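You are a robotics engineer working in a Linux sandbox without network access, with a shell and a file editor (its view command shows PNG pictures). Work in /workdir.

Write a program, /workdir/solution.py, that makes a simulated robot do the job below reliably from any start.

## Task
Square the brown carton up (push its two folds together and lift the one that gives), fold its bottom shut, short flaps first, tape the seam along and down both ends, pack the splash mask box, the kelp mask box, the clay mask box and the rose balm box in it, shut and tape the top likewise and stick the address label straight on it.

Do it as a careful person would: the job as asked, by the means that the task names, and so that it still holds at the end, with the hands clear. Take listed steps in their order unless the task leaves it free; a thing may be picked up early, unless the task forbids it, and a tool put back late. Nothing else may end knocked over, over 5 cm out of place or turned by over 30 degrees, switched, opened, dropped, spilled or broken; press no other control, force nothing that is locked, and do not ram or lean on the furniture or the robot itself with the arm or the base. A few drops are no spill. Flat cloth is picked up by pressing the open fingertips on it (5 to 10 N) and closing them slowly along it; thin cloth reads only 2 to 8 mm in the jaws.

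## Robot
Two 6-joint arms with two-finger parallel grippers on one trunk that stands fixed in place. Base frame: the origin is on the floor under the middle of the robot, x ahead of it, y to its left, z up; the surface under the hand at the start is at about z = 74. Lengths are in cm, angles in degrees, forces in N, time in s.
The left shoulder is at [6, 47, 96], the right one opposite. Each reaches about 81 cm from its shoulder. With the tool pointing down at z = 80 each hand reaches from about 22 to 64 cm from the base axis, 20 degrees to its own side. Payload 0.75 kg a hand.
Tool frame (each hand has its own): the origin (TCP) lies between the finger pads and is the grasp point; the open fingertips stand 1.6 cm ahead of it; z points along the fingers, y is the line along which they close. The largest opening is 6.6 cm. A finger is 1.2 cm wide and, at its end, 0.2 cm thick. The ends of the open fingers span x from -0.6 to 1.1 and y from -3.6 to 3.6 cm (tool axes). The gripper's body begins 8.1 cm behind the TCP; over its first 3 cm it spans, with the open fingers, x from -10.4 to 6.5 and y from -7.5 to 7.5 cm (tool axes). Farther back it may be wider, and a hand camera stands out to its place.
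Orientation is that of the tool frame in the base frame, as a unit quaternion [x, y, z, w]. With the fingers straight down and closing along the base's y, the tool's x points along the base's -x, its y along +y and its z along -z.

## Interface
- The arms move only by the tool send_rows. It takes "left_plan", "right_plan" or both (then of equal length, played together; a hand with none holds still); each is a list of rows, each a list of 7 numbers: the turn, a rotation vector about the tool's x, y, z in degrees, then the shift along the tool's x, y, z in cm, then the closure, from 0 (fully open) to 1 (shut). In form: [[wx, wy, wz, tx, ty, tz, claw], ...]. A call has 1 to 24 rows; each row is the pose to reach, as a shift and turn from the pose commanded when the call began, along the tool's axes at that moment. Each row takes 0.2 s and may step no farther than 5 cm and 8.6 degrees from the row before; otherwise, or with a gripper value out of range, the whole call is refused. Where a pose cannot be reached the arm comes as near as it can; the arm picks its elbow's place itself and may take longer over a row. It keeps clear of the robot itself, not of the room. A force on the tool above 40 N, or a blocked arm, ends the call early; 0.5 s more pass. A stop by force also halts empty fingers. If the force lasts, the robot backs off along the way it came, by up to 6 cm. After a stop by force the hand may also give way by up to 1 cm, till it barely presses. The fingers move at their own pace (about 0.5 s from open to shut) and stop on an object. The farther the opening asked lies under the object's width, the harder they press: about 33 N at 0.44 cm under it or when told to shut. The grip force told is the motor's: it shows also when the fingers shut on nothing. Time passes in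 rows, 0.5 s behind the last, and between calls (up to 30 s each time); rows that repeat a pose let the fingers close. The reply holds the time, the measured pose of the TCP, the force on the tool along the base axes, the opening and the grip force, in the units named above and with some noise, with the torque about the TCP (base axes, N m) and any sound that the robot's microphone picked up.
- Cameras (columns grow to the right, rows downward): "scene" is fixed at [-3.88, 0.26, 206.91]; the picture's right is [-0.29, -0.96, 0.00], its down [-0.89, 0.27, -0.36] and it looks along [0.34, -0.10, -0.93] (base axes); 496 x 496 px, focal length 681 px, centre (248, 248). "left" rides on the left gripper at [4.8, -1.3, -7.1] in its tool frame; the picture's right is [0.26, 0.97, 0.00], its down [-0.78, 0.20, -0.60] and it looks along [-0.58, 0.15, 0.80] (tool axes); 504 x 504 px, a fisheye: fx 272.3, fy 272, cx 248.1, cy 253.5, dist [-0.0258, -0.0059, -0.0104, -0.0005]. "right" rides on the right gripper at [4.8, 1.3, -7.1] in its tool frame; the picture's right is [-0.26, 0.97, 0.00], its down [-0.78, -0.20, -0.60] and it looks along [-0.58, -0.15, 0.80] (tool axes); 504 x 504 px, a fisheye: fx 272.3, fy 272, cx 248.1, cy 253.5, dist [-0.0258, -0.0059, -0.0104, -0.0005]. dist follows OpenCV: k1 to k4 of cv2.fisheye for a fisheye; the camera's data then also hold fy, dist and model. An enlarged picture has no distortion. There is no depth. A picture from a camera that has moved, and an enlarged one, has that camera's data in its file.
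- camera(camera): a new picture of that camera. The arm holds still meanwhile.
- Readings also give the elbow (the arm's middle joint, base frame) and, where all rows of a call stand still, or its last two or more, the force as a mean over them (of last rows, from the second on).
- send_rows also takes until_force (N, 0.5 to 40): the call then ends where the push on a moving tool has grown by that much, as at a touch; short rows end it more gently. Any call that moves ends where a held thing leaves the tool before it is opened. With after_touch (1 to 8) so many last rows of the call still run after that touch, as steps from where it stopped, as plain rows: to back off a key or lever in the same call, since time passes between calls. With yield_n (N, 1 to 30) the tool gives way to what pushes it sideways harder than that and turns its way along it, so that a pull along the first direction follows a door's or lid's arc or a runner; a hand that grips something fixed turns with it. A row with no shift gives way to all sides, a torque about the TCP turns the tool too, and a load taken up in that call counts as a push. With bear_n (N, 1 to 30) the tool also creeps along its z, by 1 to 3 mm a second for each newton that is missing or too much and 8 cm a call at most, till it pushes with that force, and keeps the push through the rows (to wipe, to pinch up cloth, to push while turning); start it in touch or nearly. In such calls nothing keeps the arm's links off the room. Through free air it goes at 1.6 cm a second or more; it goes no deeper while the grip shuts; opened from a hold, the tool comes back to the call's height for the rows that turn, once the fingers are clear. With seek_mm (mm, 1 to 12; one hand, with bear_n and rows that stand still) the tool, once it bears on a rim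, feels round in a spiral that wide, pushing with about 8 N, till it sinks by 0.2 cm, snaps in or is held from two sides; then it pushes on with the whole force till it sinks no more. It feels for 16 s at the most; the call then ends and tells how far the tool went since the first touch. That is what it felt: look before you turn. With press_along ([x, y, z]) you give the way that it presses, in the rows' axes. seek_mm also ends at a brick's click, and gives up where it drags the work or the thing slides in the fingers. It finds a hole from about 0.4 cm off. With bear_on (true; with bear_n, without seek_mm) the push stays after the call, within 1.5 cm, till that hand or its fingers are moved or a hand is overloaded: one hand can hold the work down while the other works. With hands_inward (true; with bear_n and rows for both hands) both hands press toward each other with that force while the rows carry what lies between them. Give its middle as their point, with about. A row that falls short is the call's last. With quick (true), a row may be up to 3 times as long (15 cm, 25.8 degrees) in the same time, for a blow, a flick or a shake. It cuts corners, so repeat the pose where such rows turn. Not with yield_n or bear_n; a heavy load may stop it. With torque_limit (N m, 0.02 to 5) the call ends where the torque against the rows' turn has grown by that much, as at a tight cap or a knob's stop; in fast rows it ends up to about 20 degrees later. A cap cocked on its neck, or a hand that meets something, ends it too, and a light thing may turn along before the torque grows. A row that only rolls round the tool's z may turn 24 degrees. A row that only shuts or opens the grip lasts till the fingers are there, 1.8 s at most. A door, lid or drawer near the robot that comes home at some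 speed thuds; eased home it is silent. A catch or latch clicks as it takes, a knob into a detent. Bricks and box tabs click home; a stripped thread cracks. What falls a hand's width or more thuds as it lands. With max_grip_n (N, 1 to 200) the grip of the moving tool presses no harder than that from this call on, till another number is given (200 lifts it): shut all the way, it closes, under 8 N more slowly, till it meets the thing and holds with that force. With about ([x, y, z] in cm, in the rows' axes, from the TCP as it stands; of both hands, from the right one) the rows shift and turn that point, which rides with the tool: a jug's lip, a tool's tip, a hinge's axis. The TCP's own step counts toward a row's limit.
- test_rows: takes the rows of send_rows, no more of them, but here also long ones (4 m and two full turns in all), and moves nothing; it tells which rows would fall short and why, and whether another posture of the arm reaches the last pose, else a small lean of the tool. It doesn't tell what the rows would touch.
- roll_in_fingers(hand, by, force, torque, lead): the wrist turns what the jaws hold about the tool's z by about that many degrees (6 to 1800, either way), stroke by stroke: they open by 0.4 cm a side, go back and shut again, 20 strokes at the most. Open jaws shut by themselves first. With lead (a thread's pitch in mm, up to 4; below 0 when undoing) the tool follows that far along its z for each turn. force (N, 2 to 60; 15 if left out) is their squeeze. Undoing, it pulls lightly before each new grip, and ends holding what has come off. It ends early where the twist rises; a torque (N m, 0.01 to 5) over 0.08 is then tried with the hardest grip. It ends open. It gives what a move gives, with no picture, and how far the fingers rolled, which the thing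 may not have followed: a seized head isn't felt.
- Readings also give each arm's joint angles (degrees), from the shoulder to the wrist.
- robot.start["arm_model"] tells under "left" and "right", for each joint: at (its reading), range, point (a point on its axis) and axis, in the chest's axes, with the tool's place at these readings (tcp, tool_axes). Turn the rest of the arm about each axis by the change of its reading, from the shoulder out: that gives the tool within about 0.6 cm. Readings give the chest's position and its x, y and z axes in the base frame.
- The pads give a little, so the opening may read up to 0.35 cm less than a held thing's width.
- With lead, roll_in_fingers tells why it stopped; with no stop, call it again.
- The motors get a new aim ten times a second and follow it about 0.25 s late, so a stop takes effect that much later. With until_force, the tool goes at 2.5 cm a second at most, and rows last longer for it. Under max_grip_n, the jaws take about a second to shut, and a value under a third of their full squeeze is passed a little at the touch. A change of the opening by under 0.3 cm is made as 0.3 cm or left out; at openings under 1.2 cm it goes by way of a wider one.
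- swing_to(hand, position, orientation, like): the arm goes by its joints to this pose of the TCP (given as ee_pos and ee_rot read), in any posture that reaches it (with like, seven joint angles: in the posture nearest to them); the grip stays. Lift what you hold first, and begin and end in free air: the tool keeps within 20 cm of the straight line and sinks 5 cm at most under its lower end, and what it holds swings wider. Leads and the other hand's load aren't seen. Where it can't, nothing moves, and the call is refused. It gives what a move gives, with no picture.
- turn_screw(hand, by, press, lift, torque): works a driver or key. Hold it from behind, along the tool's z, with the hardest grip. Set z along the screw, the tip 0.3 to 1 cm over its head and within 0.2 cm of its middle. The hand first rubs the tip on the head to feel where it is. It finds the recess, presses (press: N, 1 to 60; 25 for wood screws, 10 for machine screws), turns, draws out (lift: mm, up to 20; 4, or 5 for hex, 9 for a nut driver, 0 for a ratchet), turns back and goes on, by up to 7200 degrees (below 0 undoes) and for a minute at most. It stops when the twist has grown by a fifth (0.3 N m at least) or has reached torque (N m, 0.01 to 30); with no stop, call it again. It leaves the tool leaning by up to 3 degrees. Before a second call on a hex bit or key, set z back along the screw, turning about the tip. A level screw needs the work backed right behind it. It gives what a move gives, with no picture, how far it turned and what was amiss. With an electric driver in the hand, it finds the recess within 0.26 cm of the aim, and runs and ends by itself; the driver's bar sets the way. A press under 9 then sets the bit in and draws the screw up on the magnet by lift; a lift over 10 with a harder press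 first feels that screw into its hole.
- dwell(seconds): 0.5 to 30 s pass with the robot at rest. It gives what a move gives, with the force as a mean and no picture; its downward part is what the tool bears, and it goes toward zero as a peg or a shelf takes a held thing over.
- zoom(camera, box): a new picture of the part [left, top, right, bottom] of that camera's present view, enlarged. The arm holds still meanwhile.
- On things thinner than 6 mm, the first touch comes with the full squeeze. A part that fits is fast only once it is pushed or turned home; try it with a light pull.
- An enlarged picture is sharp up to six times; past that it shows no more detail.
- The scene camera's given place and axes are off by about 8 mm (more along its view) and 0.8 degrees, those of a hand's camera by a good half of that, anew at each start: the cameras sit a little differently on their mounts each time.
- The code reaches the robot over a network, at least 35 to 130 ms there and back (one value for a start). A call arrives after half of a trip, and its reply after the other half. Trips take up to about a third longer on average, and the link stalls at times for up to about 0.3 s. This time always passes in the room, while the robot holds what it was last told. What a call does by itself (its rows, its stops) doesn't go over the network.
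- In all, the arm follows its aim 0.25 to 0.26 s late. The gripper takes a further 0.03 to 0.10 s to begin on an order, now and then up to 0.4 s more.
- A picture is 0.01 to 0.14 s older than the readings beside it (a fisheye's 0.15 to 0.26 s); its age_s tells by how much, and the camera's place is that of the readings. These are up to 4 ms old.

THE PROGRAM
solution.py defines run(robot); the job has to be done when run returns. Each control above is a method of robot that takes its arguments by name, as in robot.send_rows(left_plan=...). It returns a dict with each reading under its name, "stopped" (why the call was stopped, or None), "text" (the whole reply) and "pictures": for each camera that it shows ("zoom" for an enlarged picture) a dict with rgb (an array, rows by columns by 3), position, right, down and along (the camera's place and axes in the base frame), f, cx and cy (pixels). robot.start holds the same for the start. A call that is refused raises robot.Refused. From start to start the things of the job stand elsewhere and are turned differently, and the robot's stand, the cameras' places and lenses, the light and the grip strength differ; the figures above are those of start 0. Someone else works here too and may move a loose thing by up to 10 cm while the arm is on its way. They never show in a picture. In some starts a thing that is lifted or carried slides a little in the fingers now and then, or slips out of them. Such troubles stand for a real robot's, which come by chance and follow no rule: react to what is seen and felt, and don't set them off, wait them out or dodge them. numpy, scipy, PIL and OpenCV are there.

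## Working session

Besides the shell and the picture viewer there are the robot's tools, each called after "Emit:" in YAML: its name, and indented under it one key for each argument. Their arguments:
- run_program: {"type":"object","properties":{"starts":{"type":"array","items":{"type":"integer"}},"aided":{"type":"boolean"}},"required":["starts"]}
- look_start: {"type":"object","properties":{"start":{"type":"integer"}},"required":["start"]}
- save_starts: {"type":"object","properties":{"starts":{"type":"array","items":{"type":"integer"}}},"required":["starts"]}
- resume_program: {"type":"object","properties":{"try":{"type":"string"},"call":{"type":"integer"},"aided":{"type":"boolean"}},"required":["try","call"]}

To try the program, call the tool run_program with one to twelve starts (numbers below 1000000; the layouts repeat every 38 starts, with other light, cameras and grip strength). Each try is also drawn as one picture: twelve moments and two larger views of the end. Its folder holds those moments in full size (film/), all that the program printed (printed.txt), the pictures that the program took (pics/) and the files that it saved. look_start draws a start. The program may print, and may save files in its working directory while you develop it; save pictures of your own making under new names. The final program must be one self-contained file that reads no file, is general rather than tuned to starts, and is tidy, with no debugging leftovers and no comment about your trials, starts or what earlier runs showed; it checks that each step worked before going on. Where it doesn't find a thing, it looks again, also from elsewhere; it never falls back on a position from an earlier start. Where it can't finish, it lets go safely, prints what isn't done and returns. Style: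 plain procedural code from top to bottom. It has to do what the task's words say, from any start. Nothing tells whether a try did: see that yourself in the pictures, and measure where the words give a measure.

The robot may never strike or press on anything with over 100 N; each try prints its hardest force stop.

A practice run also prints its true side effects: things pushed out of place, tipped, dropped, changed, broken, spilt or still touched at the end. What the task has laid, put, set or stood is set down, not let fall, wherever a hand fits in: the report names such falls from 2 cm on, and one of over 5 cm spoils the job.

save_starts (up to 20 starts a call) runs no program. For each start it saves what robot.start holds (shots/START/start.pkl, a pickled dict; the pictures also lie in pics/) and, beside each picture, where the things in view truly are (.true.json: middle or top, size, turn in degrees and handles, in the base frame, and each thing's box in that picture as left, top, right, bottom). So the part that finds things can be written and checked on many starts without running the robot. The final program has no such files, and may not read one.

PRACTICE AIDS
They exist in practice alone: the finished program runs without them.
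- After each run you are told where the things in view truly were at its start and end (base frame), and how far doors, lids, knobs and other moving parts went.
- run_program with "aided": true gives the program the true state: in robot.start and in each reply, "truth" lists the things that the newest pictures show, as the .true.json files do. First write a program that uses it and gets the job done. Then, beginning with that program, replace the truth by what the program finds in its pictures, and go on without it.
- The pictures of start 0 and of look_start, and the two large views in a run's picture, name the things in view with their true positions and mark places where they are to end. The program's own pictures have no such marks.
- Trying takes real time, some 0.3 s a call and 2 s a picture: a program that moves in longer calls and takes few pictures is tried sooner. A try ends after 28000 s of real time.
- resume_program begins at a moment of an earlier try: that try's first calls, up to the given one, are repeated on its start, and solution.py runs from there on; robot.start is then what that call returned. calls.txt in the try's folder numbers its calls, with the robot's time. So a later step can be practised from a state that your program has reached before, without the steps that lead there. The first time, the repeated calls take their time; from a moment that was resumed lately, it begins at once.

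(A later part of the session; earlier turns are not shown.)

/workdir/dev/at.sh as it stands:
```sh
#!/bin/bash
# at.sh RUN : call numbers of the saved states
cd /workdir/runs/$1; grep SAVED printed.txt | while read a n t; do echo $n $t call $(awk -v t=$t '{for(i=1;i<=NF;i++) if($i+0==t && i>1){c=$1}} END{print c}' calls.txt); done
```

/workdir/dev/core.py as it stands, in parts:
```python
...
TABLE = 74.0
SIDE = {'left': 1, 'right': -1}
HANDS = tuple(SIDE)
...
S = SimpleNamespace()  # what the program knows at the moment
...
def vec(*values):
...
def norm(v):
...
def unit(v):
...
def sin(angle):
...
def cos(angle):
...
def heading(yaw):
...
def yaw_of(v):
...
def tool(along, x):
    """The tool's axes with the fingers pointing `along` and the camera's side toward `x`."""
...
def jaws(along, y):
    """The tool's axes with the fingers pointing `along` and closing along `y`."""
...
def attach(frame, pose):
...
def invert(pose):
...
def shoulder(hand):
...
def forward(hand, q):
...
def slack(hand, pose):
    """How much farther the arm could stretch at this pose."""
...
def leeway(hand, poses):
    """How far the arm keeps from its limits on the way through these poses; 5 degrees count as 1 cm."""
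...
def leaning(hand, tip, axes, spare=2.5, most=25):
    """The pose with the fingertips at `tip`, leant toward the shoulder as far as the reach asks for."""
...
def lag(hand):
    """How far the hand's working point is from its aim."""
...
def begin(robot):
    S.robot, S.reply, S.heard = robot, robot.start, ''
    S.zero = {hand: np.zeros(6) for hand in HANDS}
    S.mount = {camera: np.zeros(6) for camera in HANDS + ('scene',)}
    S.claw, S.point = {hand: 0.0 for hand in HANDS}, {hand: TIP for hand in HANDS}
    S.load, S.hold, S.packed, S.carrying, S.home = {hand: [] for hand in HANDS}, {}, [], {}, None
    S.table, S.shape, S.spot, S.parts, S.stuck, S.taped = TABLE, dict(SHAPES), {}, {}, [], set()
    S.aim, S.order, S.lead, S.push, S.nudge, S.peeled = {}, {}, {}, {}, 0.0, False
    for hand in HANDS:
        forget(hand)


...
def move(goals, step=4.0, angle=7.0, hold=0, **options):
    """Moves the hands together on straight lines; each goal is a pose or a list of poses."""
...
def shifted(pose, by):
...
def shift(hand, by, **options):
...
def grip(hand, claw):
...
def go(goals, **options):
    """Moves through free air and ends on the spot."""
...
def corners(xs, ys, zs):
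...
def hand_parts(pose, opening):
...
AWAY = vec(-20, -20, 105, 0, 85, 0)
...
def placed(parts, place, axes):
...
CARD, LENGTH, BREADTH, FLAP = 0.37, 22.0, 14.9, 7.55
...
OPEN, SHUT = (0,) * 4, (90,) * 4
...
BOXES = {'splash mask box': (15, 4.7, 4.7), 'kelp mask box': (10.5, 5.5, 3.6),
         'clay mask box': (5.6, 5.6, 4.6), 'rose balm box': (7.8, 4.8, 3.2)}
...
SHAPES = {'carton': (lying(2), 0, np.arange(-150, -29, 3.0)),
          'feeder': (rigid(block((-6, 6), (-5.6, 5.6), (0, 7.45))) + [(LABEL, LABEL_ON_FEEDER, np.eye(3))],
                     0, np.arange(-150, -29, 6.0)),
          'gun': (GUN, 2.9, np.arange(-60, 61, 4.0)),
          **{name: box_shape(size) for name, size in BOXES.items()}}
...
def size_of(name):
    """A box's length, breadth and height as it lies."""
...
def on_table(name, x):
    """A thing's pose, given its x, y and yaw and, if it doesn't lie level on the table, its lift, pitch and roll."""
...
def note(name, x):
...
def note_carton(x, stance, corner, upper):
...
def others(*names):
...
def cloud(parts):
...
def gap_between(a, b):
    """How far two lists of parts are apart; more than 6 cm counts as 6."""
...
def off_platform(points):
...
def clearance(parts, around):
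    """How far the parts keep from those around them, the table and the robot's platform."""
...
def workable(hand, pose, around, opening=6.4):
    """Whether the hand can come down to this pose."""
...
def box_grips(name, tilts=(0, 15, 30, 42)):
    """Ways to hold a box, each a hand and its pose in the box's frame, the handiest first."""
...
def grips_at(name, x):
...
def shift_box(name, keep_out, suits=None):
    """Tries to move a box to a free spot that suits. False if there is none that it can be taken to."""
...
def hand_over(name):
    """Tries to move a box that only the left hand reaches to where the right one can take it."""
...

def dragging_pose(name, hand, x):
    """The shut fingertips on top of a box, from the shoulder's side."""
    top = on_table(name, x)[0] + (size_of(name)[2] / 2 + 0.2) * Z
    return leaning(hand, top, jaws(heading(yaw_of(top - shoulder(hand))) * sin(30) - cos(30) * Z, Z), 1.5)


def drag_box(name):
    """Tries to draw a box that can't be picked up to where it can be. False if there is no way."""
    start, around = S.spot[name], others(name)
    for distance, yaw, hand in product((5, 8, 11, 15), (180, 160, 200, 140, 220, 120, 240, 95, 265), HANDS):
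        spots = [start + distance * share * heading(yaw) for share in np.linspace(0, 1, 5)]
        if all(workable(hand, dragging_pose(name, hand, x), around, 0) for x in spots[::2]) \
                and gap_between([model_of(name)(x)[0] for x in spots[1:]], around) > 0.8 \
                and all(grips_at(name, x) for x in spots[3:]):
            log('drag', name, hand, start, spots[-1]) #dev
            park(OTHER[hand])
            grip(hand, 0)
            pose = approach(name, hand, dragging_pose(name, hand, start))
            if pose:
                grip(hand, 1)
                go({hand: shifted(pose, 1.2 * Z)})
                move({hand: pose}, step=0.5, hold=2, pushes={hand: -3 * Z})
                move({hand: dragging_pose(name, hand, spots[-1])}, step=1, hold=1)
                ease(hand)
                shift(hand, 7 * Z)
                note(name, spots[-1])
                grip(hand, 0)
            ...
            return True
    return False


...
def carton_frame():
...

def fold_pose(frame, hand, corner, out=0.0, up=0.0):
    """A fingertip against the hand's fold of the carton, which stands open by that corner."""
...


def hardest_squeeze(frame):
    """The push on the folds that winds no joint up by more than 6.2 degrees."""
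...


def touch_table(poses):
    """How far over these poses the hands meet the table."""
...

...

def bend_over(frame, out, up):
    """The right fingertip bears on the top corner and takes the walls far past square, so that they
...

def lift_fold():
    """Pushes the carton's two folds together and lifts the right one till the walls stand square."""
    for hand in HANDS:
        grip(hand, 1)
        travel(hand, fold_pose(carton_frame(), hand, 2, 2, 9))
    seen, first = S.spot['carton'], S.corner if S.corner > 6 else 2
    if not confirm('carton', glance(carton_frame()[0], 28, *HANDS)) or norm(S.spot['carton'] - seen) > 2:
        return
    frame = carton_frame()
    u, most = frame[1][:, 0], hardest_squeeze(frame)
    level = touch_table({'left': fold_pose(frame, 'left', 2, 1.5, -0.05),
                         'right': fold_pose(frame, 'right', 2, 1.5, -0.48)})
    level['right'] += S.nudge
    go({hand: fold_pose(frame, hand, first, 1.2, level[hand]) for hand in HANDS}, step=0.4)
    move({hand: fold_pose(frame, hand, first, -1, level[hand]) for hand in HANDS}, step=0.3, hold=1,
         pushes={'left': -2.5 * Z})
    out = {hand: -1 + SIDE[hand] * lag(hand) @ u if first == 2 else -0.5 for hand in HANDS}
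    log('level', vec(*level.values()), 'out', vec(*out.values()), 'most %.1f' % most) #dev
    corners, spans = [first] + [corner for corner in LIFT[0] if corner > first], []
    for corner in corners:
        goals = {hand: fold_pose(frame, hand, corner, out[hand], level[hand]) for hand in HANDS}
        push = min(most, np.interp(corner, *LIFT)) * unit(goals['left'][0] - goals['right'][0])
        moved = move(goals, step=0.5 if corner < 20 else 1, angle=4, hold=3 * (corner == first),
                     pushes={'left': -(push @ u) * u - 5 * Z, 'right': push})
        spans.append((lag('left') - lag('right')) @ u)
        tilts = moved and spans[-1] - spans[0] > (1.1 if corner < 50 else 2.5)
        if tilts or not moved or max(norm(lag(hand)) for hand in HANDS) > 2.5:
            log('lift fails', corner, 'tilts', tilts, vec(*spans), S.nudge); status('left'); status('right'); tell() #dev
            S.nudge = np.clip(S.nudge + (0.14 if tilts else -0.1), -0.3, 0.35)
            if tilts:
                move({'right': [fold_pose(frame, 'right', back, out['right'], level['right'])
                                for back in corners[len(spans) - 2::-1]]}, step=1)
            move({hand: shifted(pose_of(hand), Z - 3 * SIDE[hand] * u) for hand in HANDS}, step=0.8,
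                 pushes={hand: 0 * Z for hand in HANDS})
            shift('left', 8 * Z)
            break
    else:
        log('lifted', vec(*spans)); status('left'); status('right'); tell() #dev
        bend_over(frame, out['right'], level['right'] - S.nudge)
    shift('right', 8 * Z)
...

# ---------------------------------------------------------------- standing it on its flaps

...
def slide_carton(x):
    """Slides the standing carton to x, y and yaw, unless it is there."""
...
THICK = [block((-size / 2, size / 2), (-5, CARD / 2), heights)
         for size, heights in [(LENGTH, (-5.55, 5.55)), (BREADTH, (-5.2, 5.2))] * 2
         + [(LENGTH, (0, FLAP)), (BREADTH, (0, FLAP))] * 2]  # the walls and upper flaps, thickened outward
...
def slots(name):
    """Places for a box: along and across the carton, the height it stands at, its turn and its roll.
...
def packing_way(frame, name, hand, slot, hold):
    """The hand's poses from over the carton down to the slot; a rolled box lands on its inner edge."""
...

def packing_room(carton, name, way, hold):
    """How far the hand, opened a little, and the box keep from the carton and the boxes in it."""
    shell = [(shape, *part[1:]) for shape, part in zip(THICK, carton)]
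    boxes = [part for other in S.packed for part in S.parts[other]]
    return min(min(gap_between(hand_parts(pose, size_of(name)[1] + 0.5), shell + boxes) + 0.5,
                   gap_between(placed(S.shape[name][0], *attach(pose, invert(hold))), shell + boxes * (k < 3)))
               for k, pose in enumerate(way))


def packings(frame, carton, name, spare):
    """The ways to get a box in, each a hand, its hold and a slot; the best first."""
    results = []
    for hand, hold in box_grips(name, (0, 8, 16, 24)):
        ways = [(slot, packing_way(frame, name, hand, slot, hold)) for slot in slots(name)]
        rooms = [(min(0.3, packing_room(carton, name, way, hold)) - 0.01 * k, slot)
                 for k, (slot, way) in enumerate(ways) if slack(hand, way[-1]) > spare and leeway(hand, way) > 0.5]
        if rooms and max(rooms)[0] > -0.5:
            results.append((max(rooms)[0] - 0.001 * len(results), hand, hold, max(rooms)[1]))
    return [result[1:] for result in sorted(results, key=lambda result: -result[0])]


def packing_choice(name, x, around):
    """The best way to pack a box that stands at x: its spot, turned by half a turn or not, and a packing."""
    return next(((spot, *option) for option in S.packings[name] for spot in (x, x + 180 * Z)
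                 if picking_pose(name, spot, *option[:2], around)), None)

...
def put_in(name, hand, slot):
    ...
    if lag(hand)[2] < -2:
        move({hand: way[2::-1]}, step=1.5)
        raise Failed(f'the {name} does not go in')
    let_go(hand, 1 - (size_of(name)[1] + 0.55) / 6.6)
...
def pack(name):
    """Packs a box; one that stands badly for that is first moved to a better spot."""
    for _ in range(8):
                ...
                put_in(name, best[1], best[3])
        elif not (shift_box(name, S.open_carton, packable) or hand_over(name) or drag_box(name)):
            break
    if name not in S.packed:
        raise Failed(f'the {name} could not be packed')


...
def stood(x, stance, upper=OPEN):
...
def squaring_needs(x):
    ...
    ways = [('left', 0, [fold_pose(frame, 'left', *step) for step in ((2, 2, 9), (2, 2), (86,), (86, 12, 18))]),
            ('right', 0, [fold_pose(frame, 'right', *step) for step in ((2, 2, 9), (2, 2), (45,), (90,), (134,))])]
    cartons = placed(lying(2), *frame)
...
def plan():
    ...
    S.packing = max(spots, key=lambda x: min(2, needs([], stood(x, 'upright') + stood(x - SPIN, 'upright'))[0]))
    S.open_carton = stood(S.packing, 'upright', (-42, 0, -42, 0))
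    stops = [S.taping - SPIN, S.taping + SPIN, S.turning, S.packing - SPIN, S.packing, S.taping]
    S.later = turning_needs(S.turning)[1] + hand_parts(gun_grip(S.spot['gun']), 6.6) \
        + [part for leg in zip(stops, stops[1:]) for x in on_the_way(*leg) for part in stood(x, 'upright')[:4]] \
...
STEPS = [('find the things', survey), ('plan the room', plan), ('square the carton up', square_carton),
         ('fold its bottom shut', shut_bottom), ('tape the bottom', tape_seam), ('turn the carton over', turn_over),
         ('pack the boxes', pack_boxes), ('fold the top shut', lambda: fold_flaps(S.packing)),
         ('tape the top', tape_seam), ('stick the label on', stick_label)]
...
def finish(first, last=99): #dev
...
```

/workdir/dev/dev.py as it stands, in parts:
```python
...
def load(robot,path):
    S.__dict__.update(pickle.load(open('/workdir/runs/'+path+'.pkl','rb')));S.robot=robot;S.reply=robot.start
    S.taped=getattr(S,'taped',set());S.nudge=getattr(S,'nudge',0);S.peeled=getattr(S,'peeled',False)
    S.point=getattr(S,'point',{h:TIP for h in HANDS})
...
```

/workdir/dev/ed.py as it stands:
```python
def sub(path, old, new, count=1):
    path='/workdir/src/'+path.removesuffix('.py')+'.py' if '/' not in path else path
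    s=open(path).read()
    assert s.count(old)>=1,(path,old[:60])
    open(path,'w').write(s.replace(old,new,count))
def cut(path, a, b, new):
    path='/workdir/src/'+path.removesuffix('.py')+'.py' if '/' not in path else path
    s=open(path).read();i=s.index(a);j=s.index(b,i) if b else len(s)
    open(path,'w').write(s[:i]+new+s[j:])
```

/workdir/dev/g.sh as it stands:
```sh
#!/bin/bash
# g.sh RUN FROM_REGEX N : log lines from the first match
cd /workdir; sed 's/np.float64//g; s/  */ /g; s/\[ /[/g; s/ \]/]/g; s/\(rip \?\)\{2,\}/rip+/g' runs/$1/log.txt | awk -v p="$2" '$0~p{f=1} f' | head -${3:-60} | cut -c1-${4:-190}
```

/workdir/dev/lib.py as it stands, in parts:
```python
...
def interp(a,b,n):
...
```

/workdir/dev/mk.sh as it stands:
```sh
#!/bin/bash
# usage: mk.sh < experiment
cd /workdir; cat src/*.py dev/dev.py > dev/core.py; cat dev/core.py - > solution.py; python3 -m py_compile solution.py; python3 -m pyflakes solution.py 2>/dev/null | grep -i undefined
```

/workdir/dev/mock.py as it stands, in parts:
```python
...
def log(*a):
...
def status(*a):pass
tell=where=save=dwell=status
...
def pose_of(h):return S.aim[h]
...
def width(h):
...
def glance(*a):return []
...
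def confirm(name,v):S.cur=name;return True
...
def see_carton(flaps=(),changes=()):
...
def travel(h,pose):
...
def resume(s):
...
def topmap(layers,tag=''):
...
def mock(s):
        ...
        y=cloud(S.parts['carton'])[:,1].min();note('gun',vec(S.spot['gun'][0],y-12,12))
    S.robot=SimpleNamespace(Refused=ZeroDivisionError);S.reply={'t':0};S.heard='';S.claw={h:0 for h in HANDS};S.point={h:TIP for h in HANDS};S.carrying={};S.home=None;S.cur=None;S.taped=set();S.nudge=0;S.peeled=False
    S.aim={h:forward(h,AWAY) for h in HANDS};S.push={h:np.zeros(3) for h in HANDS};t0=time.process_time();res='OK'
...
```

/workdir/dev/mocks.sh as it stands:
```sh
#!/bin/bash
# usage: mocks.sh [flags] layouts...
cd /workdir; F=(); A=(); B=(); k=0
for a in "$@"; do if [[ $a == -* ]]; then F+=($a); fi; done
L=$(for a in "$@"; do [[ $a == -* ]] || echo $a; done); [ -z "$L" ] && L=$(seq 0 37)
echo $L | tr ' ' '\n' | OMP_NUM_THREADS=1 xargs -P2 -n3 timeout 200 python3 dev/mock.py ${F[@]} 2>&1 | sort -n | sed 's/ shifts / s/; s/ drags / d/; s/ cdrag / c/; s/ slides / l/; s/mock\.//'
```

```bash
cd /workdir; cat > /tmp/e3.py <<'E'
exec(open('dev/ed.py').read())
cut('j_pack','def packing_room(','def packing_choice','''def packing_room(carton, name, way, hold):
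    """The room that the hand, opened a little, has to the long sides and to the packed boxes, along
    which it may slide, and to the short flaps, on which it would land; and the room of the held box."""
    shell = [(shape, *part[1:]) for shape, part in zip(THICK, carton)]
    boxes = [part for other in S.packed for part in S.parts[other]]
    hand = [part for pose in way for part in hand_parts(pose, size_of(name)[1] + 0.5)]
    held = [part for pose in way for part in placed(S.shape[name][0], *attach(pose, invert(hold)))]
    return vec(gap_between(hand, shell[::2]) + 0.5, gap_between(hand, boxes) + 0.5, gap_between(hand, shell[1::2]) / 2 - 0.5,
               min(gap_between(held, shell), gap_between(held[:-1], boxes)))


def packings(frame, carton, name, spare):
    """The ways to get a box in, each a hand, its hold and a slot; the best first."""
    results = []
    for hand, hold in box_grips(name, (0, 8, 16, 24)):
        ways = [(slot, packing_way(frame, name, hand, slot, hold)) for slot in slots(name)]
        rooms = [(np.minimum(packing_room(carton, name, way, hold), 0.3), slot) for slot, way in ways
                 if slack(hand, way[-1]) > spare and leeway(hand, way) > 0.5]
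        scores = [(room.sum() - 0.05 * abs(slot[0]), slot) for room, slot in rooms if room.min() > -0.5]
        if scores and (name, hand, *hold[1].flat) not in S.barred:
            results.append((max(scores)[0] - 0.001 * len(results), hand, hold, max(scores)[1]))
    return [result[1:] for result in sorted(results, key=lambda result: -result[0])]


''')
sub('j_pack',"""        move({hand: way[2::-1]}, step=1.5)
        raise Failed""","""        S.barred.add((name, hand, *S.hold[hand][1].flat))
        move({hand: way[2::-1]}, step=1.5)
        raise Failed""")
sub('a_motion',"S.stuck, S.taped = TABLE, dict(SHAPES), {}, {}, [], set()","S.stuck, S.taped, S.barred = TABLE, dict(SHAPES), {}, {}, [], set(), set()")
sub('/workdir/dev/dev.py',"    S.taped=getattr","    S.barred=getattr(S,'barred',set());S.taped=getattr")
sub('/workdir/dev/mock.py',"S.taped=set();","S.taped=set();S.barred=set();")
sub('e_boxes',"(180, 160, 200, 140, 220, 120, 240, 95, 265)","sorted(range(40, 321, 20), key=lambda yaw: abs(yaw - 180))")
E
python3 /tmp/e3.py; dev/mk.sh </dev/null; cat > /tmp/j.py <<'E'
import sys; sys.argv=sys.argv[:1]; __name__='x'
exec(open('/workdir/dev/mock.py').read())
S.__dict__.update(pickle.load(open('runs/110_start5/s5.pkl','rb')));S.barred=set()
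note_carton(vec(36.33,-2.3,-25.4),'upright',91.3,(-41,-2,-45,-1));fr=carton_frame()
for name in BOXES:
    P=packings(fr,S.parts['carton'],name,.6);print(name,len(P))
    print('  ',' | '.join('%s u%.0f t%.0f %s'%(h[0],slot[0],np.degrees(np.arccos(-hold[1][2,2])),np.minimum(packing_room(S.parts['carton'],name,packing_way(fr,name,h,slot,hold),hold),.3).round(1)) for h,hold,slot in P[::max(1,len(P)//5)]+P[-1:]))
    if name=='rose balm box': break
    slot=P[0][2];S.shape[name]=S.shape[name][0],slot[2]+size_of(name)[2]/2,None
    note(name,vec(*(fr[0]+fr[1]@vec(*slot[:2],0))[:2],S.spot['carton'][2]+slot[3]));S.packed.append(name)
print(S.spot[name],S.near,len(grips_at(name,S.spot[name])))
for h,hold in box_grips(name)[:14]:
    if h=='left':
        p=attach(on_table(name,S.spot[name]),hold);H=hand_parts(p,6.4);print(round(leeway(h,[p]),1),round(off_platform(cloud(H)),1),{n[:4]:round(gap_between(H,q),1) for n,q in S.parts.items() if n!=name and q and gap_between(H,q)<2})
S.aim={h:forward(h,AWAY) for h in HANDS};S.reply={'t':0};S.cur=None
print(drag_box(name),OUT[-1:])
E
python3 /tmp/j.py | sed 's/np.float64//g'; tail -5 /tmp/mock7.txt | cut -c1-200
```

```text
splash mask box 26
   r u0 t8 [0.3 0.3 0.3 0.3] | r u0 t16 [0.3 0.3 0.3 0.3] | l u-2 t0 [0.3 0.3 0.3 0.3] | r u0 t16 [0.1 0.3 0.3 0.3] | r u2 t24 [0.1 0.3 0.3 0.3] | r u-2 t8 [ 0.3  0.3 -0.5  0.3] | r u-2 t8 [ 0.3  0.3 -0.5  0.3]
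kelp mask box 25
   r u2 t8 [ 0.3 -0.1  0.3  0.3] | r u2 t0 [ 0.3 -0.1  0.3  0.3] | r u2 t16 [ 0.2 -0.1  0.3  0.3] | l u2 t24 [ 0.  -0.2  0.3  0.3] | r u-2 t8 [ 0.1 -0.4  0.3  0.3] | r u2 t16 [-0.  -0.4  0.3  0.3]
clay mask box 37
   l u0 t0 [0.3 0.3 0.3 0.3] | l u0 t8 [0.3 0.3 0.3 0.3] | l u0 t0 [0.3 0.3 0.3 0.3] | l u0 t8 [0.3 0.3 0.3 0.3] | r u0 t24 [0.3 0.3 0.3 0.3] | l u0 t8 [-0.5  0.3  0.3  0.3] | r u0 t8 [-0.5  0.3  0.3  0.3]
rose balm box 22
   l u0 t0 [0.3 0.3 0.3 0.1] | l u0 t0 [0.3 0.3 0.3 0.1] | r u0 t16 [0.3 0.3 0.3 0.1] | l u0 t8 [0.3 0.3 0.3 0.1] | l u0 t24 [0.3 0.1 0.3 0.1] | r u0 t8 [-0.   0.3  0.3  0.1] | r u0 t8 [-0.5  0.3  0.3  0.1]
[27.24 17.5  29.66] 22.31034578961538 0
5.0 1.1 {'cart': (0.1)}
5.0 2.6 {'cart': (-0.1)}
6.2 3.2 {'cart': (-0.1)}
5.4 0.6 {'cart': (-0.0)}
5.4 -2.0 {'cart': (-0.0)}
6.2 4.7 {'cart': (-0.1)}
7.2 -4.4 {'cart': (0.2)}
False []
2 span -0.8 [0. 0. 0.] [0. 0. 0.]
crease spreading_way ['1.4', '3.2']
pack splash mask box 32 ('left', array([ 1.5 ,  4.7 ,  0.74,  0.  , 20.  ]))
packed splash mask box [ 1.5   4.7   0.74  0.   20.  ] expected [ 40.47   1.51 -27.  ] seen [ 40.47   1.51 -27.  ] 0.70 None
pack kelp mask box 31 None
```

```bash
cd /workdir; cat > /tmp/e3.py <<'E'
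exec(open('dev/ed.py').read())
sub('j_pack',"[(room.sum() - 0.05 * abs(slot[0]), slot) for room, slot in rooms if room.min() > -0.5]","[(room @ vec(1, 0.4, 1, 1) - 0.1 * abs(slot[0]), slot) for room, slot in rooms\n                  if room.min() > -0.5 and room[2] > -0.25]")
sub('j_pack',"""        elif not (shift_box(name, S.open_carton, packable) or hand_over(name) or drag_box(name)):
            break
""","""        elif not (shift_box(name, S.open_carton, packable) or hand_over(name) or drag_box(name)):
            if gap_between(S.parts[name], S.open_carton[:4]) > 5.9 and gap_between(S.parts[name], S.open_carton) > 5.9:
                break
            slide_carton(S.spot['carton'] + 3.5 * heading(yaw_of(S.spot['carton'] - S.spot[name][:3])))
""")
sub('j_pack',"""            if gap_between(S.parts[name], S.open_carton[:4]) > 5.9 and gap_between(S.parts[name], S.open_carton) > 5.9:
                break
            slide_carton(S.spot['carton'] + 3.5 * heading(yaw_of(S.spot['carton'] - S.spot[name][:3])))
""","""            away = S.spot['carton'] - S.spot[name][:3]
            if norm(away[:2]) > 27:
                break
            slide_carton(S.spot['carton'] + 3.5 * heading(yaw_of(away)))
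""")
sub('j_pack','"""Packs a box; one that stands badly for that is first moved to a better spot."""','"""Packs a box; one that stands badly for that is first moved to a better spot, or the carton away from it."""')
sub('l_plan',"""    S.open_carton = stood(S.packing, 'upright', (-42, 0, -42, 0))
""","""    S.open_carton = stood(S.packing, 'upright', (-42, 0, -42, 0))
    S.open_carton += [part for off in corners((-1, 1), (-1.2, 1.2), [0]) for part in placed(S.open_carton[4:8], vec(*off), np.eye(3))]
""")
E
python3 /tmp/e3.py; dev/mk.sh </dev/null; dev/mocks.sh | cut -c1-220
```

```text
0 OK s3 d0 c1 l3 cpu 17 
1 OK s2 d0 c1 l3 cpu 13 
2 OK s3 d0 c0 l3 cpu 15 
3 OK s3 d0 c0 l3 cpu 20 
4 OK s3 d1 c1 l4 cpu 16 
5 OK s5 d0 c1 l3 cpu 24 
6 OK s4 d0 c1 l4 cpu 29 reach l square_carton.lift_fold 0.3
7 FAIL pack the boxes: the kelp mask box could not be packed @pack_boxes.pack s1 d0 c0 l2 cpu 9 
8 OK s4 d0 c1 l3 cpu 15 
9 OK s4 d0 c1 l4 cpu 16 
10 OK s4 d1 c1 l4 cpu 16 
11 OK s3 d0 c0 l3 cpu 13 
12 OK s4 d0 c1 l3 cpu 14 
13 OK s2 d0 c1 l3 cpu 12 
14 OK s3 d1 c1 l3 cpu 13 
15 OK s3 d0 c2 l3 cpu 20 
16 OK s4 d0 c0 l4 cpu 16 
17 OK s2 d0 c0 l3 cpu 12 
18 OK s4 d0 c0 l4 cpu 15 
19 OK s2 d1 c2 l3 cpu 17 
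20 OK s4 d0 c1 l3 cpu 18 
21 OK s8 d0 c1 l4 cpu 25 
22 OK s4 d0 c1 l4 cpu 16 
23 OK s3 d0 c1 l3 cpu 14 
24 OK s1 d0 c0 l3 cpu 10 
25 OK s4 d1 c1 l3 cpu 15 
26 OK s4 d1 c0 l3 cpu 15 
27 OK s3 d1 c0 l3 cpu 13 
28 OK s4 d0 c0 l3 cpu 18 reach l square_carton.lift_fold 0.2
29 OK s5 d0 c1 l4 cpu 31 
30 OK s4 d0 c1 l3 cpu 17 
31 OK s3 d0 c1 l3 cpu 15 
32 OK s2 d0 c0 l3 cpu 14 
33 OK s2 d0 c1 l3 cpu 12 
34 OK s4 d0 c1 l3 cpu 24 
35 OK s4 d0 c0 l4 cpu 19 reach l square_carton.lift_fold 0.2
36 OK s4 d0 c1 l4 cpu 15 
37 OK s4 d0 c1 l4 cpu 13 reach l slide_carton.hug 0.2
```

```bash
cd /workdir; cat > /tmp/j.py <<'E'
import sys; sys.argv=sys.argv[:1]; __name__='x'
exec(open('/workdir/dev/mock.py').read())
resume(7);name='kelp mask box'
print(S.spot[name],S.near,S.span,len(grips_at(name,S.spot[name])),{n:x.round() for n,x in S.spot.items()})
for h,hold in box_grips(name)[:28]:
    if h=='left':
        p=attach(on_table(name,S.spot[name]),hold);H=hand_parts(p,6.4);print(round(leeway(h,[p]),1),round(off_platform(cloud(H)),1),{n[:4]:round(gap_between(H,q),1) for n,q in S.parts.items() if n!=name and q and gap_between(H,q)<2},end='; ')
cv2.imwrite('view/a.png',topmap([]))
E
python3 /tmp/j.py | sed 's/np.float64//g; s/array//g'; grep -v "span\|confirm" /tmp/mock7.txt | head -8 | cut -c1-150
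```

```text
[ 65.8  13.5 175. ] 27 ((-54.26198825730081), (38.6773410041806)) 0 {'splash mask box': ([ 39.,   2., -27.]), 'kelp mask box': ([ 66.,  14., 175.]), 'clay mask box': ([  46.,   32., -174.]), 'rose balm box': ([ 32.,  26., -23.]), 'feeder': ([ 62.,  26., -72.]), 'carton': ([ 37.,  -2., -27.]), 'gun': ([ 53., -48.,  12.])}
-8.2 41.6 {'feed': (-0.0)}; -7.7 37.3 {'feed': (-0.2)}; -3.1 38.3 {'feed': (-0.6)}; -12.9 40.1 {'feed': (0.4)}; -13.3 44.0 {'feed': (0.6)}; -2.7 33.7 {'feed': (-0.8)}; -18.2 46.7 {'feed': (1.1)}; 0.7 31.2 {'feed': (-1.6)}; 0.4 32.7 {'feed': (-1.4)}; -17.7 43.5 {'feed': (1.0)}; 1.8 29.0 {'feed': (-1.7)}; -21.3 46.4 {'feed': (1.5)}; -21.7 46.9 {'feed': (1.7)}; 1.8 28.6 {'feed': (-1.4)}; plan F [41. -6.  0.] 2.9 P [ 37.  -2. -27.] row 1 ['lr', 'lr', 'lr', 'lr']
squaring room 1.1
shift splash mask box left [ 45.7  16.7 -41. ] [ 56.    11.74 120.  ] lasting
level [-0.4 -0.4] out [-1. -1.] most 18.9
lifted [0. 0. 0. 0. 0. 0. 0. 0. 0. 0. 0.]
crease spreading_way ['2.5', '2.9']
crease short_way ['2.5', '2.5']
crease long_way ['5.5', '7.3']
```

View /workdir/view/a.png

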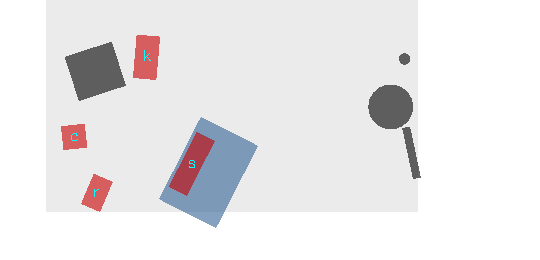

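```bash
cd /workdir; cat > /tmp/e3.py <<'E'
exec(open('dev/ed.py').read())
cut('e_boxes','def dragging_pose','def drag_box','''def dragging_pose(name, hand, x, along):
    """The shut fingertips on top of a box, so far along it, from the shoulder's side."""
    top = on_table(name, x)[0] + along * heading(x[2]) + (size_of(name)[2] / 2 + 0.2) * Z
    return leaning(hand, top, jaws(heading(yaw_of(top - shoulder(hand))) * sin(30) - cos(30) * Z, Z), 1.5)


''')
sub('e_boxes',"""    start, around = S.spot[name], others(name)
    for distance, yaw, hand in product((5, 8, 11, 15), sorted(range(40, 321, 20), key=lambda yaw: abs(yaw - 180)), HANDS):
""","""    start, around, end = S.spot[name], others(name), size_of(name)[0] / 2 - 1.8
    yaws = sorted(range(40, 321, 20), key=lambda yaw: abs(yaw - 180))
    for along, distance, yaw, hand in product((0, end, -end), (5, 8, 11, 15), yaws, HANDS):
""")
sub('e_boxes',"dragging_pose(name, hand, x), around","dragging_pose(name, hand, x, along), around")
sub('e_boxes',"dragging_pose(name, hand, start))","dragging_pose(name, hand, start, along))")
sub('e_boxes',"dragging_pose(name, hand, spots[-1])}","dragging_pose(name, hand, spots[-1], along)}")
E
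python3 /tmp/e3.py; dev/mk.sh </dev/null; dev/mocks.sh 7 4 14 25| cut -c1-220; grep "^drag" /tmp/mock7.txt; for r in 4 5 10 13 19 33 36; do echo $r $(dev/at.sh 110_start$r | awk '{print $1":"$4}'); done
```

```text
4 OK s3 d1 c1 l4 cpu 14 
7 FAIL pack the boxes: the kelp mask box could not be packed @pack_boxes.pack s1 d0 c0 l2 cpu 8 
14 OK s3 d1 c1 l3 cpu 12 
25 OK s4 d1 c1 l3 cpu 15 
4 s0:108 s1:109 s2:316 s3:454 s4:628 s5:709 s6:898 s7:976 s8:1149
5 s0:108 s1:109 s2:310 s3:448 s4:608 s5:691
10 s0:108 s1:109 s2:363 s3:502 s4:675 s5:758 s6:1064 s7:1144 s8:1317 s9:1434
13 s0:108 s1:109 s2:286 s3:423 s4:562 s5:640 s6:886 s7:966 s8:1721 s9:1772
19 s0:108 s1:109 s2:386 s3:518 s4:687 s5:768 s6:962 s7:1042
33 s0:108 s1:109
36 s0:108 s1:109 s2:416 s3:553 s4:699 s5:780 s6:979 s7:1057 s8:1232 s9:1325
```

```bash
cd /workdir; cat > /tmp/j.py <<'E'
import sys; sys.argv=sys.argv[:1]; __name__='x'
exec(open('/workdir/dev/mock.py').read())
resume(7);name='kelp mask box';x=S.spot[name];around=others(name)
for al in (0,3.45):
    p=dragging_pose(name,'left',x,al);print(al,slack('left',p),leeway('left',[shifted(p,7*Z),p]),[round(clearance(hand_parts(shifted(p,u*Z),0),around),1) for u in (0,7)])
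for d in (5,8,11,15,20):
    print(d,[(yaw,len(grips_at(name,x+d*heading(yaw))),workable('left',dragging_pose(name,'left',x+d*heading(yaw),3.45),around,0)) for yaw in (160,180,200,220)])
E
python3 /tmp/j.py | sed 's/np.float64//g; s/array//g; s/np.//g'; dev/mk.sh <<'E'
def run(robot):
    load(robot,'110_start4/s8'); finish(9)
E
```

```text
0 2.837517752813831 1.8301564272953812 [(0.5), (3.1)]
3.45 5.967393297277383 3.4257466467502384 [(-0.1), (2.4)]
5 [(160, 0, True), (180, 0, True), (200, 0, False), (220, 3, False)]
8 [(160, 0, True), (180, 0, False), (200, 4, False), (220, 2, False)]
11 [(160, 0, True), (180, 0, False), (200, 1, False), (220, 0, False)]
15 [(160, 14, False_), (180, 6, False_), (200, 0, False), (220, 0, False)]
20 [(160, 18, False_), (180, 0, False_), (200, 0, False), (220, 0, False)]
```

Emit:
resume_program:
  try: "110_start4"
  call: 1149
  aided: true

```text
start 4: the program ran to its end; ended at 1820 s after 82 calls; force stops 0; side effects: none; picture: runs/111_start4/film.png
truly, at the start (base frame, cm): brown carton middle [46.2, -23.3, 74.2], turned -90.0 degrees; splash mask box middle [35.3, -5.7, 76.3], turned -160.0 degrees; brown carton inside top [41.2, -23.3, 81.8], turned -90.0 degrees; kelp mask box middle [62.7, -6.1, 75.8], turned -36.0 degrees; clay mask box middle [49.1, 17.6, 76.3], turned 155.0 degrees; rose balm box middle [38.1, 5.3, 75.6], turned -17.0 degrees; address label middle [57.7, 7.8, 81.5], turned -90.0 degrees; brown carton back wall middle [46.2, -38.2, 75.1], turned to 178.0 degrees (shut 90.0, open 0.0); brown carton back bottom flap middle [36.8, -38.2, 75.1], turned to 0.0 degrees (shut 90.0, open 0.0); brown carton back top flap middle [55.6, -38.2, 75.1], turned to 0.0 degrees (shut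 90.0, open 0.0); brown carton left wall middle [46.2, -19.7, 74.8], turned to 2.0 degrees (shut 90.0, open 0.0); brown carton front bottom flap middle [36.8, -23.3, 74.2], turned to 0.0 degrees (shut 90.0, open 0.0); brown carton front top flap middle [55.6, -23.3, 74.2], turned to 0.0 degrees (shut 90.0, open 0.0); label feeder middle [60.3, 7.7, 77.7], turned -90.0 degrees; brown carton left bottom flap middle [37.2, -19.7, 74.8], turned to 0.0 degrees (shut 90.0, open 0.0); brown carton left top flap middle [55.2, -19.7, 74.8], turned to 0.0 degrees (shut 90.0, open 0.0)
truly, at the end (base frame, cm): brown carton middle [36.2, -23.1, 79.7], turned 151.0 degrees; brown carton inside top [40.0, -16.4, 74.8], turned 151.0 degrees; address label middle [41.4, -13.6, 85.5], turned -120.0 degrees; kelp oil vial middle [34.7, 39.2, 76.8], turned -90.0 degrees; red tape gun middle [50.2, -64.9, 76.9], turned 9.0 degrees; pink massage stone middle [48.2, 36.8, 78.5], turned -90.0 degrees; white clay brush middle [54.5, 36.7, 81.0], turned -90.0 degrees; small pink bowl middle [38.2, 31.7, 75.8], turned -90.0 degrees; jade face roller middle [60.1, 36.8, 80.8], turned -90.0 degrees; brown carton front top flap middle [38.1, -19.8, 85.3], turned to 90.1 degrees (shut 90.0, open 0.0); drying stand middle [53.7, 36.7, 75.5], turned -90.0 degrees
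truly, parts that move: brown carton back wall turns from 90 (shut) to 0 (open) degrees: 178 at the start, 48.7 to 178 on the way, 90.1 at the end; brown carton back bottom flap turns from 90 (shut) to 0 (open) degrees: 0 at the start, -45.5 to 90.4 on the way, 90 at the end; brown carton back top flap turns from 90 (shut) to 0 (open) degrees: 0 at the start, -74.5 to 90.4 on the way, 90.3 at the end; brown carton left wall turns from 90 (shut) to 0 (open) degrees: 2 at the start, 2 to 131.3 on the way, 89.9 at the end; brown carton front bottom flap turns from 90 (shut) to 0 (open) degrees: 0 at the start, -35.1 to 90.4 on the way, 90 at the end; brown carton front top flap turns from 90 (shut) to 0 (open) degrees: 0 at the start, -71 to 90.4 on the way, 90.1 at the end; brown carton left bottom flap turns from 90 (shut) to 0 (open) degrees: 0 at the start, 0 to 148.5 on the way, 89.7 at the end; brown carton left top flap turns from 90 (shut) to 0 (open) degrees: 0 at the start, 0 to 135.3 on the way, 90 at the end
SAVED s9 1812.5
The carton is packed, taped and labelled.
```

```bash
cd /workdir; ls runs | tail -4; cat > /tmp/e3.py <<'E'
exec(open('dev/ed.py').read())
cut('e_boxes','def dragging_pose','def drag_box','''def dragging_pose(name, hand, x, along, side):
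    """The shut fingertips on top of a box, so far along it, from the shoulder's side; either finger may be uppermost."""
    top = on_table(name, x)[0] + along * heading(x[2]) + (size_of(name)[2] / 2 + 0.2) * Z
    return leaning(hand, top, jaws(heading(yaw_of(top - shoulder(hand))) * sin(30) - cos(30) * Z, side * Z), 1.5)


''')
sub('e_boxes',"for along, distance, yaw, hand in product((0, end, -end), (5, 8, 11, 15), yaws, HANDS):","for touch, distance, yaw, hand in product(product((0, end, -end), (1, -1)), (5, 8, 11, 15), yaws, HANDS):")
sub('e_boxes',"x, along), around","x, *touch), around")
sub('e_boxes',"start, along))","start, *touch))")
sub('e_boxes',"spots[-1], along)}","spots[-1], *touch)}")
E
python3 /tmp/e3.py; dev/mk.sh </dev/null; dev/mocks.sh 7 4 | cut -c1-220; grep "^drag" /tmp/mock7.txt; dev/g.sh 111_start4 "== 9" 14 150
```

```text
110_start36
110_start4
110_start5
111_start4
4 OK s3 d1 c1 l4 cpu 18 
7 OK s1 d1 c0 l3 cpu 14 
drag kelp mask box left [ 65.8  13.5 175. ] [ 61.97  10.29 175.  ]
== 9 stick the label on 1683.4 cpu 0
slide [40. -17.5 -28.] room 1.5 [8.93 13.2 0.]
0 span -0.0 [-0.61 -0.29 0.02] [0.1 0.19 0.29]
 1700.9 C[36.0, -16.5, 79.7]y146t90 fbf=90 ftf=90 kbf=90 ktf=90 kw=90 lbf=90 ltf=90 rtf=90 rw=90
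2 span 0.0 [-0.92 -0.53 -0.02] [0.14 -0.21 -0.2]
 1704.0 C[36.8, -23.6, 79.7]y151t90 fbf=90 ftf=90 kbf=90 ktf=90 kw=90 lbf=90 ltf=90 rtf=90 rw=90
see 1717.3 [40.07 -17.27 -29.54] corner 90.2 [90. 90. 90. 90.] 0.43
 true 1717.3 C[36.7, -23.7, 79.7]y151t90 ftf=90 ktf=90 kw=90 ltf=90 lw=90 rtf=90 rw=90
label grip 1.5 0 15
confirm 1734.0 feeder True [60.18 7.37 -90.81] d [0.07 -0.01 -0.22] 0.59
label [2.38 -1.9 0.2] 0.51
see 1803.0 [39.58 -16.65 -29.64] corner 90.1 [90. 90. 90. 90.] 0.44
 true 1803.0 C[36.2, -23.1, 79.7]y151t90 ftf=90 ktf=90 kw=90 ltf=90 lw=90 rtf=90 rw=90
label [-0.84 0.2 -0.74] 0.76
```

```bash
cd /workdir; for r in 33 4 5 10 13 19 28 36; do echo "=== $r"; dev/g.sh 110_start$r "== 2" 200 175 | sed '/== 3/,$d' | grep -E "^level|^lift|^bears|^alone|^see" | sed 's/ r\[.*F\[/ F[/; s/ w0.*//' | grep -A12 "^level" | head -$([ $r = 33 ] && echo 16 || echo 8) | grep -v "^alone" ; done
```

```text
=== 33
level [-0.03 0.02] out [0.14 -0.82] most 19.8
lift fails 4 tilts False [-0.31 -6.28] 0.0
see 330.6 [44.82 -3.02 -78.58] corner 2.6 [0. 0. 0. 0.] 0.52
see 364.9 [46.08 0.16 -78.51] corner 2.1 [0. 0. 0. 0.] 0.53
level [-0.02 -0.09] out [-0.29 -0.76] most 17.9
lift fails 4 tilts False [-0.91 -7.59] -0.1
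see 397.7 [44.63 -2.2 -71.39] corner 1.7 [0. 0. 0. 0.] 0.52
see 431.7 [45.91 -0.11 -71.47] corner 1.4 [0. 0. 0. 0.] 0.52
level [-0.02 -0.21] out [-0.37 -0.62] most 16.5
lift fails 45 tilts True [-0.01 -0.02 -0.01 -0.04 0.06 0.22 0.88 1.73] -0.2
see 477.7 [45.62 0.57 -71.77] corner 4.4 [0. 0. 0. 0.] 0.53
level [-0.03 -0.08] out [-0.33 -0.69] most 16.5
lifted [-0.09 -0.14 -0.17 -0.21 -0.26 -0.36 -0.42 -0.51 -0.81 -0.69 -0.83]
bears t522.0 r tip[48.77 -9.97 87.62] lag[0.43 -0.22 0.62] F[-0.6 -2. 1.1]
see 564.0 [40.27 11.67 -69.62] corner 26.1 [0. 0. 0. 0.] 0.50
=== 4
level [0.05 0.02] out [0.22 -0.74] most 22.2
lift fails 4 tilts False [-0.29 -6.39] 0.0
see 373.5 [40.55 -20.94 -81.65] corner 3.5 [0. 0. 0. 0.] 0.53
level [0.08 -0.07] out [-0.46 -0.35] most 22.9
lifted [-0.11 -0.1 -0.13 -0.14 -0.1 0.07 0.57 -0.11 -0.12 0.11 0.15]
bears t415.0 r tip[42.24 -32.03 89.32] lag[-0.08 -0.4 -0.75] F[-1.4 -2.8 18.2]
see 456.5 [40.07 -20.81 -80.99] corner 92.6 [0. 0. 0. 0.] 0.50
=== 5
level [0.04 -0.04] out [-0.25 -0.76] most 23.7
lifted [-0.1 -0.11 -0.13 -0.11 -0.11 -0.01 -0.06 -0.07 -0.14 0.15 0.13]
bears t434.5 r tip[42.55 -28.75 89.34] lag[-0.23 -0.7 -0.78] F[-5.7 -2.8 16.8]
see 476.5 [41.62 -18.09 -89.02] corner 94.5 [0. 0. 0. 0.] 0.48
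=== 10
level [-0.01 0.01] out [-0.49 -0.33] most 17.1
lifted [-0.07 -0.1 -0.09 -0.08 -0.11 -0.03 -0.11 -0.27 -0.49 -0.42 -0.42]
bears t522.3 r tip[49.78 -20.28 89.14] lag[0.3 -0.58 -0.84] F[1.1 -1.3 13.6]
see 566.8 [45.84 -12.7 -73.7] corner 92.2 [0. 0. 0. 0.] 0.49
=== 13
level [0.01 0.09] out [-0.37 -0.52] most 15.8
lifted [-0.09 -0.11 -0.17 -0.19 -0.14 -0.17 -0.1 -0.28 -0.75 -0.94 -0.77]
bears t400.1 r tip[51.81 -13.82 89.43] lag[0.22 -0.67 -0.69] F[-0.4 -1.1 9.9]
see 443.3 [46.75 -3.43 -67.17] corner 89.8 [0. 0. 0. 0.] 0.53
=== 19
level [-0.09 -0.07] out [0.23 -0.88] most 17.9
lifted [-0.33 -0.41 -0.37 -0.38 -0.34 -0.16 -0.17 -0.12 -0.13 -0.05 -0.08]
bears t578.3 r tip[40.29 -17.97 89.15] lag[-0.26 -0.69 -0.79] F[-1.7 -2.6 15.]
see 620.8 [42.22 -6.01 -103.6] corner 91.8 [0. 0. 0. 0.] 0.52
=== 28
level [0.06 -0.07] out [-0.45 -0.49] most 16.9
lifted [0.04 0.04 0.01 0.02 -0.04 -0.02 -0.04 -0.11 -0.41 -0.26 -0.24]
bears t410.2 r tip[41.78 -26.95 89.5] lag[-0.27 -0.55 -0.79] F[-3. -3.3 14.2]
see 451.3 [43.86 -15.3 -101.71] corner 91.7 [0. 0. 0. 0.] 0.56
=== 36
level [-0.08 -0.14] out [-0.61 -0.29] most 22.7
lift fails 30 tilts True [-0.04 -0.04 0.01 0.07 0.25 0.48 1.16] 0.0
see 386.2 [43.43 -17.77 -91.29] corner 2.3 [0. 0. 0. 0.] 0.54
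level [-0.04 -0.] out [-0.3 -0.49] most 22.3
lift fails 4 tilts False [-0.08 -6.65] 0.14
see 429.0 [40.89 -20.81 -80.06] corner 1.2 [0. 0. 0. 0.] 0.51
level [-0.08 -0.13] out [-0.4 -0.37] most 22.2
lift fails 4 tilts False [-2.04 -5.12] 0.04000000000000001
```

```bash
cd /workdir; mkdir -p dev/src_ctx14a; cp src/*.py dev/src_ctx14a/; cat > /tmp/e4.py <<'E'
exec(open('dev/ed.py').read())
cut('f_carton','def fold_pose(','def hardest_squeeze','''HOOK = 1.75  # the right hand's opening: with one fingertip on the carton, the other is level with the fold's crease


def fold_pose(frame, hand, corner, out=0.0, up=0.0):
    """The hand at its fold of the carton, which stands open by that corner. The left fingertips bar the
    way on the table; the right fold lies between the right ones."""
    if hand == 'left':
        pitch = np.interp(corner, (35, 60), (72, 44))
        tip = vec(-LENGTH / 2 - 0.65 - out, 0, 0.85 * cos(pitch) + up)
        axes = tool(cos(pitch) * X - sin(pitch) * Z, -X)
    else:
        pitch = np.interp(corner, (10, 45), (75, 64))
        axes = jaws(-cos(pitch) * X - sin(pitch) * Z, Z)
        tip = vec(LENGTH / 2 + BREADTH * cos(corner) + 0.2 + out, 0, BREADTH * sin(corner) + 0.3 + up) + HOOK / 2 * axes[:, 1]
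    return leaning(hand, frame[0] + frame[1] @ tip, frame[1] @ axes, 1.5, 12)


''')
cut('f_carton','def touch_table(poses):','def bend_over','''def take_folds(frame, rest):
    """Sets the left fingertips on the table and the right ones over the fold, and closes in. Returns the
    corner that the carton is pressed down to, and how far out and up from their poses the hands then are."""
    u, first = frame[1][:, 0], max(2, rest - 3.5)
    for up in (1.2, 0.3):
        go({hand: fold_pose(frame, hand, rest, 0.8, up) for hand in HANDS}, step=0.8)
    pushes = {'left': -3 * Z, 'right': -3 * Z * (first == 2)}
    move({hand: fold_pose(frame, hand, first, 0.8, -0.2) for hand in HANDS}, step=0.3, hold=2, pushes=pushes)
    up = {hand: -0.2 - lag(hand)[2] for hand in HANDS}
    move({hand: fold_pose(frame, hand, first, -0.5, up[hand]) for hand in HANDS}, step=0.3, hold=2,
         pushes={hand: pushes[hand] + 3 * SIDE[hand] * u for hand in HANDS})
    return first, {hand: -0.5 + SIDE[hand] * lag(hand) @ u for hand in HANDS}, up


LIFT = (2, 4, 7, 10, 14, 20, 30, 45, 60, 75, 86), (17, 17, 17, 17, 16, 14, 12, 8, 6, 5, 4)  # corners and pushes


''')
cut('f_carton','def lift_fold():','# ---------------------------------------------------------------- standing it','''def lift_fold():
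    """Pushes the carton's two folds together and lifts the right one till the walls stand square."""
    seen, rest = S.spot['carton'], max(2, S.corner)
    for hand, opening in (('left', 0), ('right', HOOK + S.nudge)):
        grip(hand, 1 - opening / 6.6)
        travel(hand, fold_pose(carton_frame(), hand, rest, 2, 9))
    if not confirm('carton', glance(carton_frame()[0], 28, *HANDS)) or norm(S.spot['carton'] - seen) > 2:
        return
    frame = carton_frame()
    u, most = frame[1][:, 0], hardest_squeeze(frame)
    first, out, up = take_folds(frame, rest)
    log('level', vec(*up.values()), 'out', vec(*out.values()), 'most %.1f' % most, first, width('right')) #dev
    corners, spans = [first] + [corner for corner in LIFT[0] if corner > first], []
    for corner in corners:
        goals = {hand: fold_pose(frame, hand, corner, out[hand], up[hand]) for hand in HANDS}
        push = min(most, np.interp(corner, *LIFT)) * unit(goals['left'][0] - goals['right'][0])
        moved = move(goals, step=0.5 if corner < 20 else 1, angle=4, hold=3 * (corner == first),
                     pushes={'left': -(push @ u) * u - 5 * Z, 'right': push - 2 * Z * (corner == 2)})
        spans.append((lag('left') - lag('right')) @ u)
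        tilts = moved and spans[-1] - spans[0] > 2.2
        if tilts or not moved or max(norm(lag(hand)) for hand in HANDS) > 2.8:
            log('lift fails', corner, 'tilts', tilts, vec(*spans), S.nudge); status('left'); status('right'); tell() #dev
            S.nudge = np.clip(S.nudge + (-0.35 if tilts else 0.45), -0.5, 1)
            if tilts:
                move({'right': [fold_pose(frame, 'right', back, out['right'], up['right'])
                                for back in corners[len(spans) - 2::-1]]}, step=1)
            move({hand: shifted(pose_of(hand), Z - 3 * SIDE[hand] * u) for hand in HANDS}, step=0.8,
                 pushes={hand: 0 * Z for hand in HANDS})
            shift('left', 8 * Z)
            break
    else:
        log('lifted', vec(*spans)); status('left'); status('right'); tell() #dev
        bend_over(frame, out['right'], up['right'])
    shift('right', 8 * Z)
    note_carton(S.spot['carton'], 'on its side', 90, OPEN)
    see_carton(changes=(0, -88, -12, 12, -24, -36, -48, -60, -72))


''')
sub('l_plan',"('right', 0, [fold_pose(frame, 'right'","('right', HOOK, [fold_pose(frame, 'right'")
E
python3 /tmp/e4.py; dev/mk.sh </dev/null; cat > /tmp/sq.py <<'E'
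import sys; L=[int(a) for a in sys.argv[1:]]; sys.argv=sys.argv[:1]; __name__='x'
exec(open('/workdir/dev/mock.py').read())
del STEPS[3:]
for s in L: mock(s)
E
mkdir -p /tmp/keep; cp /tmp/mock*.pkl /tmp/keep/; seq 0 37 | OMP_NUM_THREADS=1 xargs -P2 -n5 python3 /tmp/sq.py | sort -n | sed 's/ shifts / s/; s/ drags / d/; s/ cdrag / c/; s/ slides 0//; s/ cpu [0-9]*//' | cut -c1-150 | paste -sd'|' ; cp /tmp/keep/*.pkl /tmp/
```

```text
0 OK s3 d0 c1 |1 OK s2 d0 c1 |2 OK s3 d0 c0 |3 OK s3 d0 c0 |4 OK s3 d1 c1 |5 OK s5 d0 c1 |6 OK s4 d0 c1 reach l square_carton.lift_fold 0.1|7 OK s1 d0 c0 |8 OK s4 d0 c1 |9 OK s4 d0 c1 |10 OK s4 d1 c1 |11 OK s3 d0 c0 |12 OK s4 d0 c1 |13 OK s2 d0 c1 reach r square_carton.lift_fold 0.3|14 OK s3 d1 c1 |15 OK s3 d0 c2 |16 OK s4 d0 c0 |17 OK s2 d0 c0 |18 OK s4 d0 c0 |19 OK s2 d1 c1 |20 OK s4 d0 c1 |21 OK s8 d0 c1 |22 OK s4 d0 c1 |23 OK s3 d0 c1 |24 OK s1 d0 c0 |25 OK s4 d1 c1 |26 OK s4 d1 c0 |27 OK s3 d1 c0 |28 OK s4 d0 c0 reach l square_carton.lift_fold 0.3|29 OK s5 d0 c1 reach l square_carton.lift_fold 0.1|30 OK s4 d0 c1 |31 OK s2 d0 c0 |32 OK s2 d0 c0 |33 OK s2 d0 c1 |34 OK s4 d0 c1 |35 OK s4 d0 c0 |36 OK s4 d0 c1 |37 OK s4 d0 c1 
```

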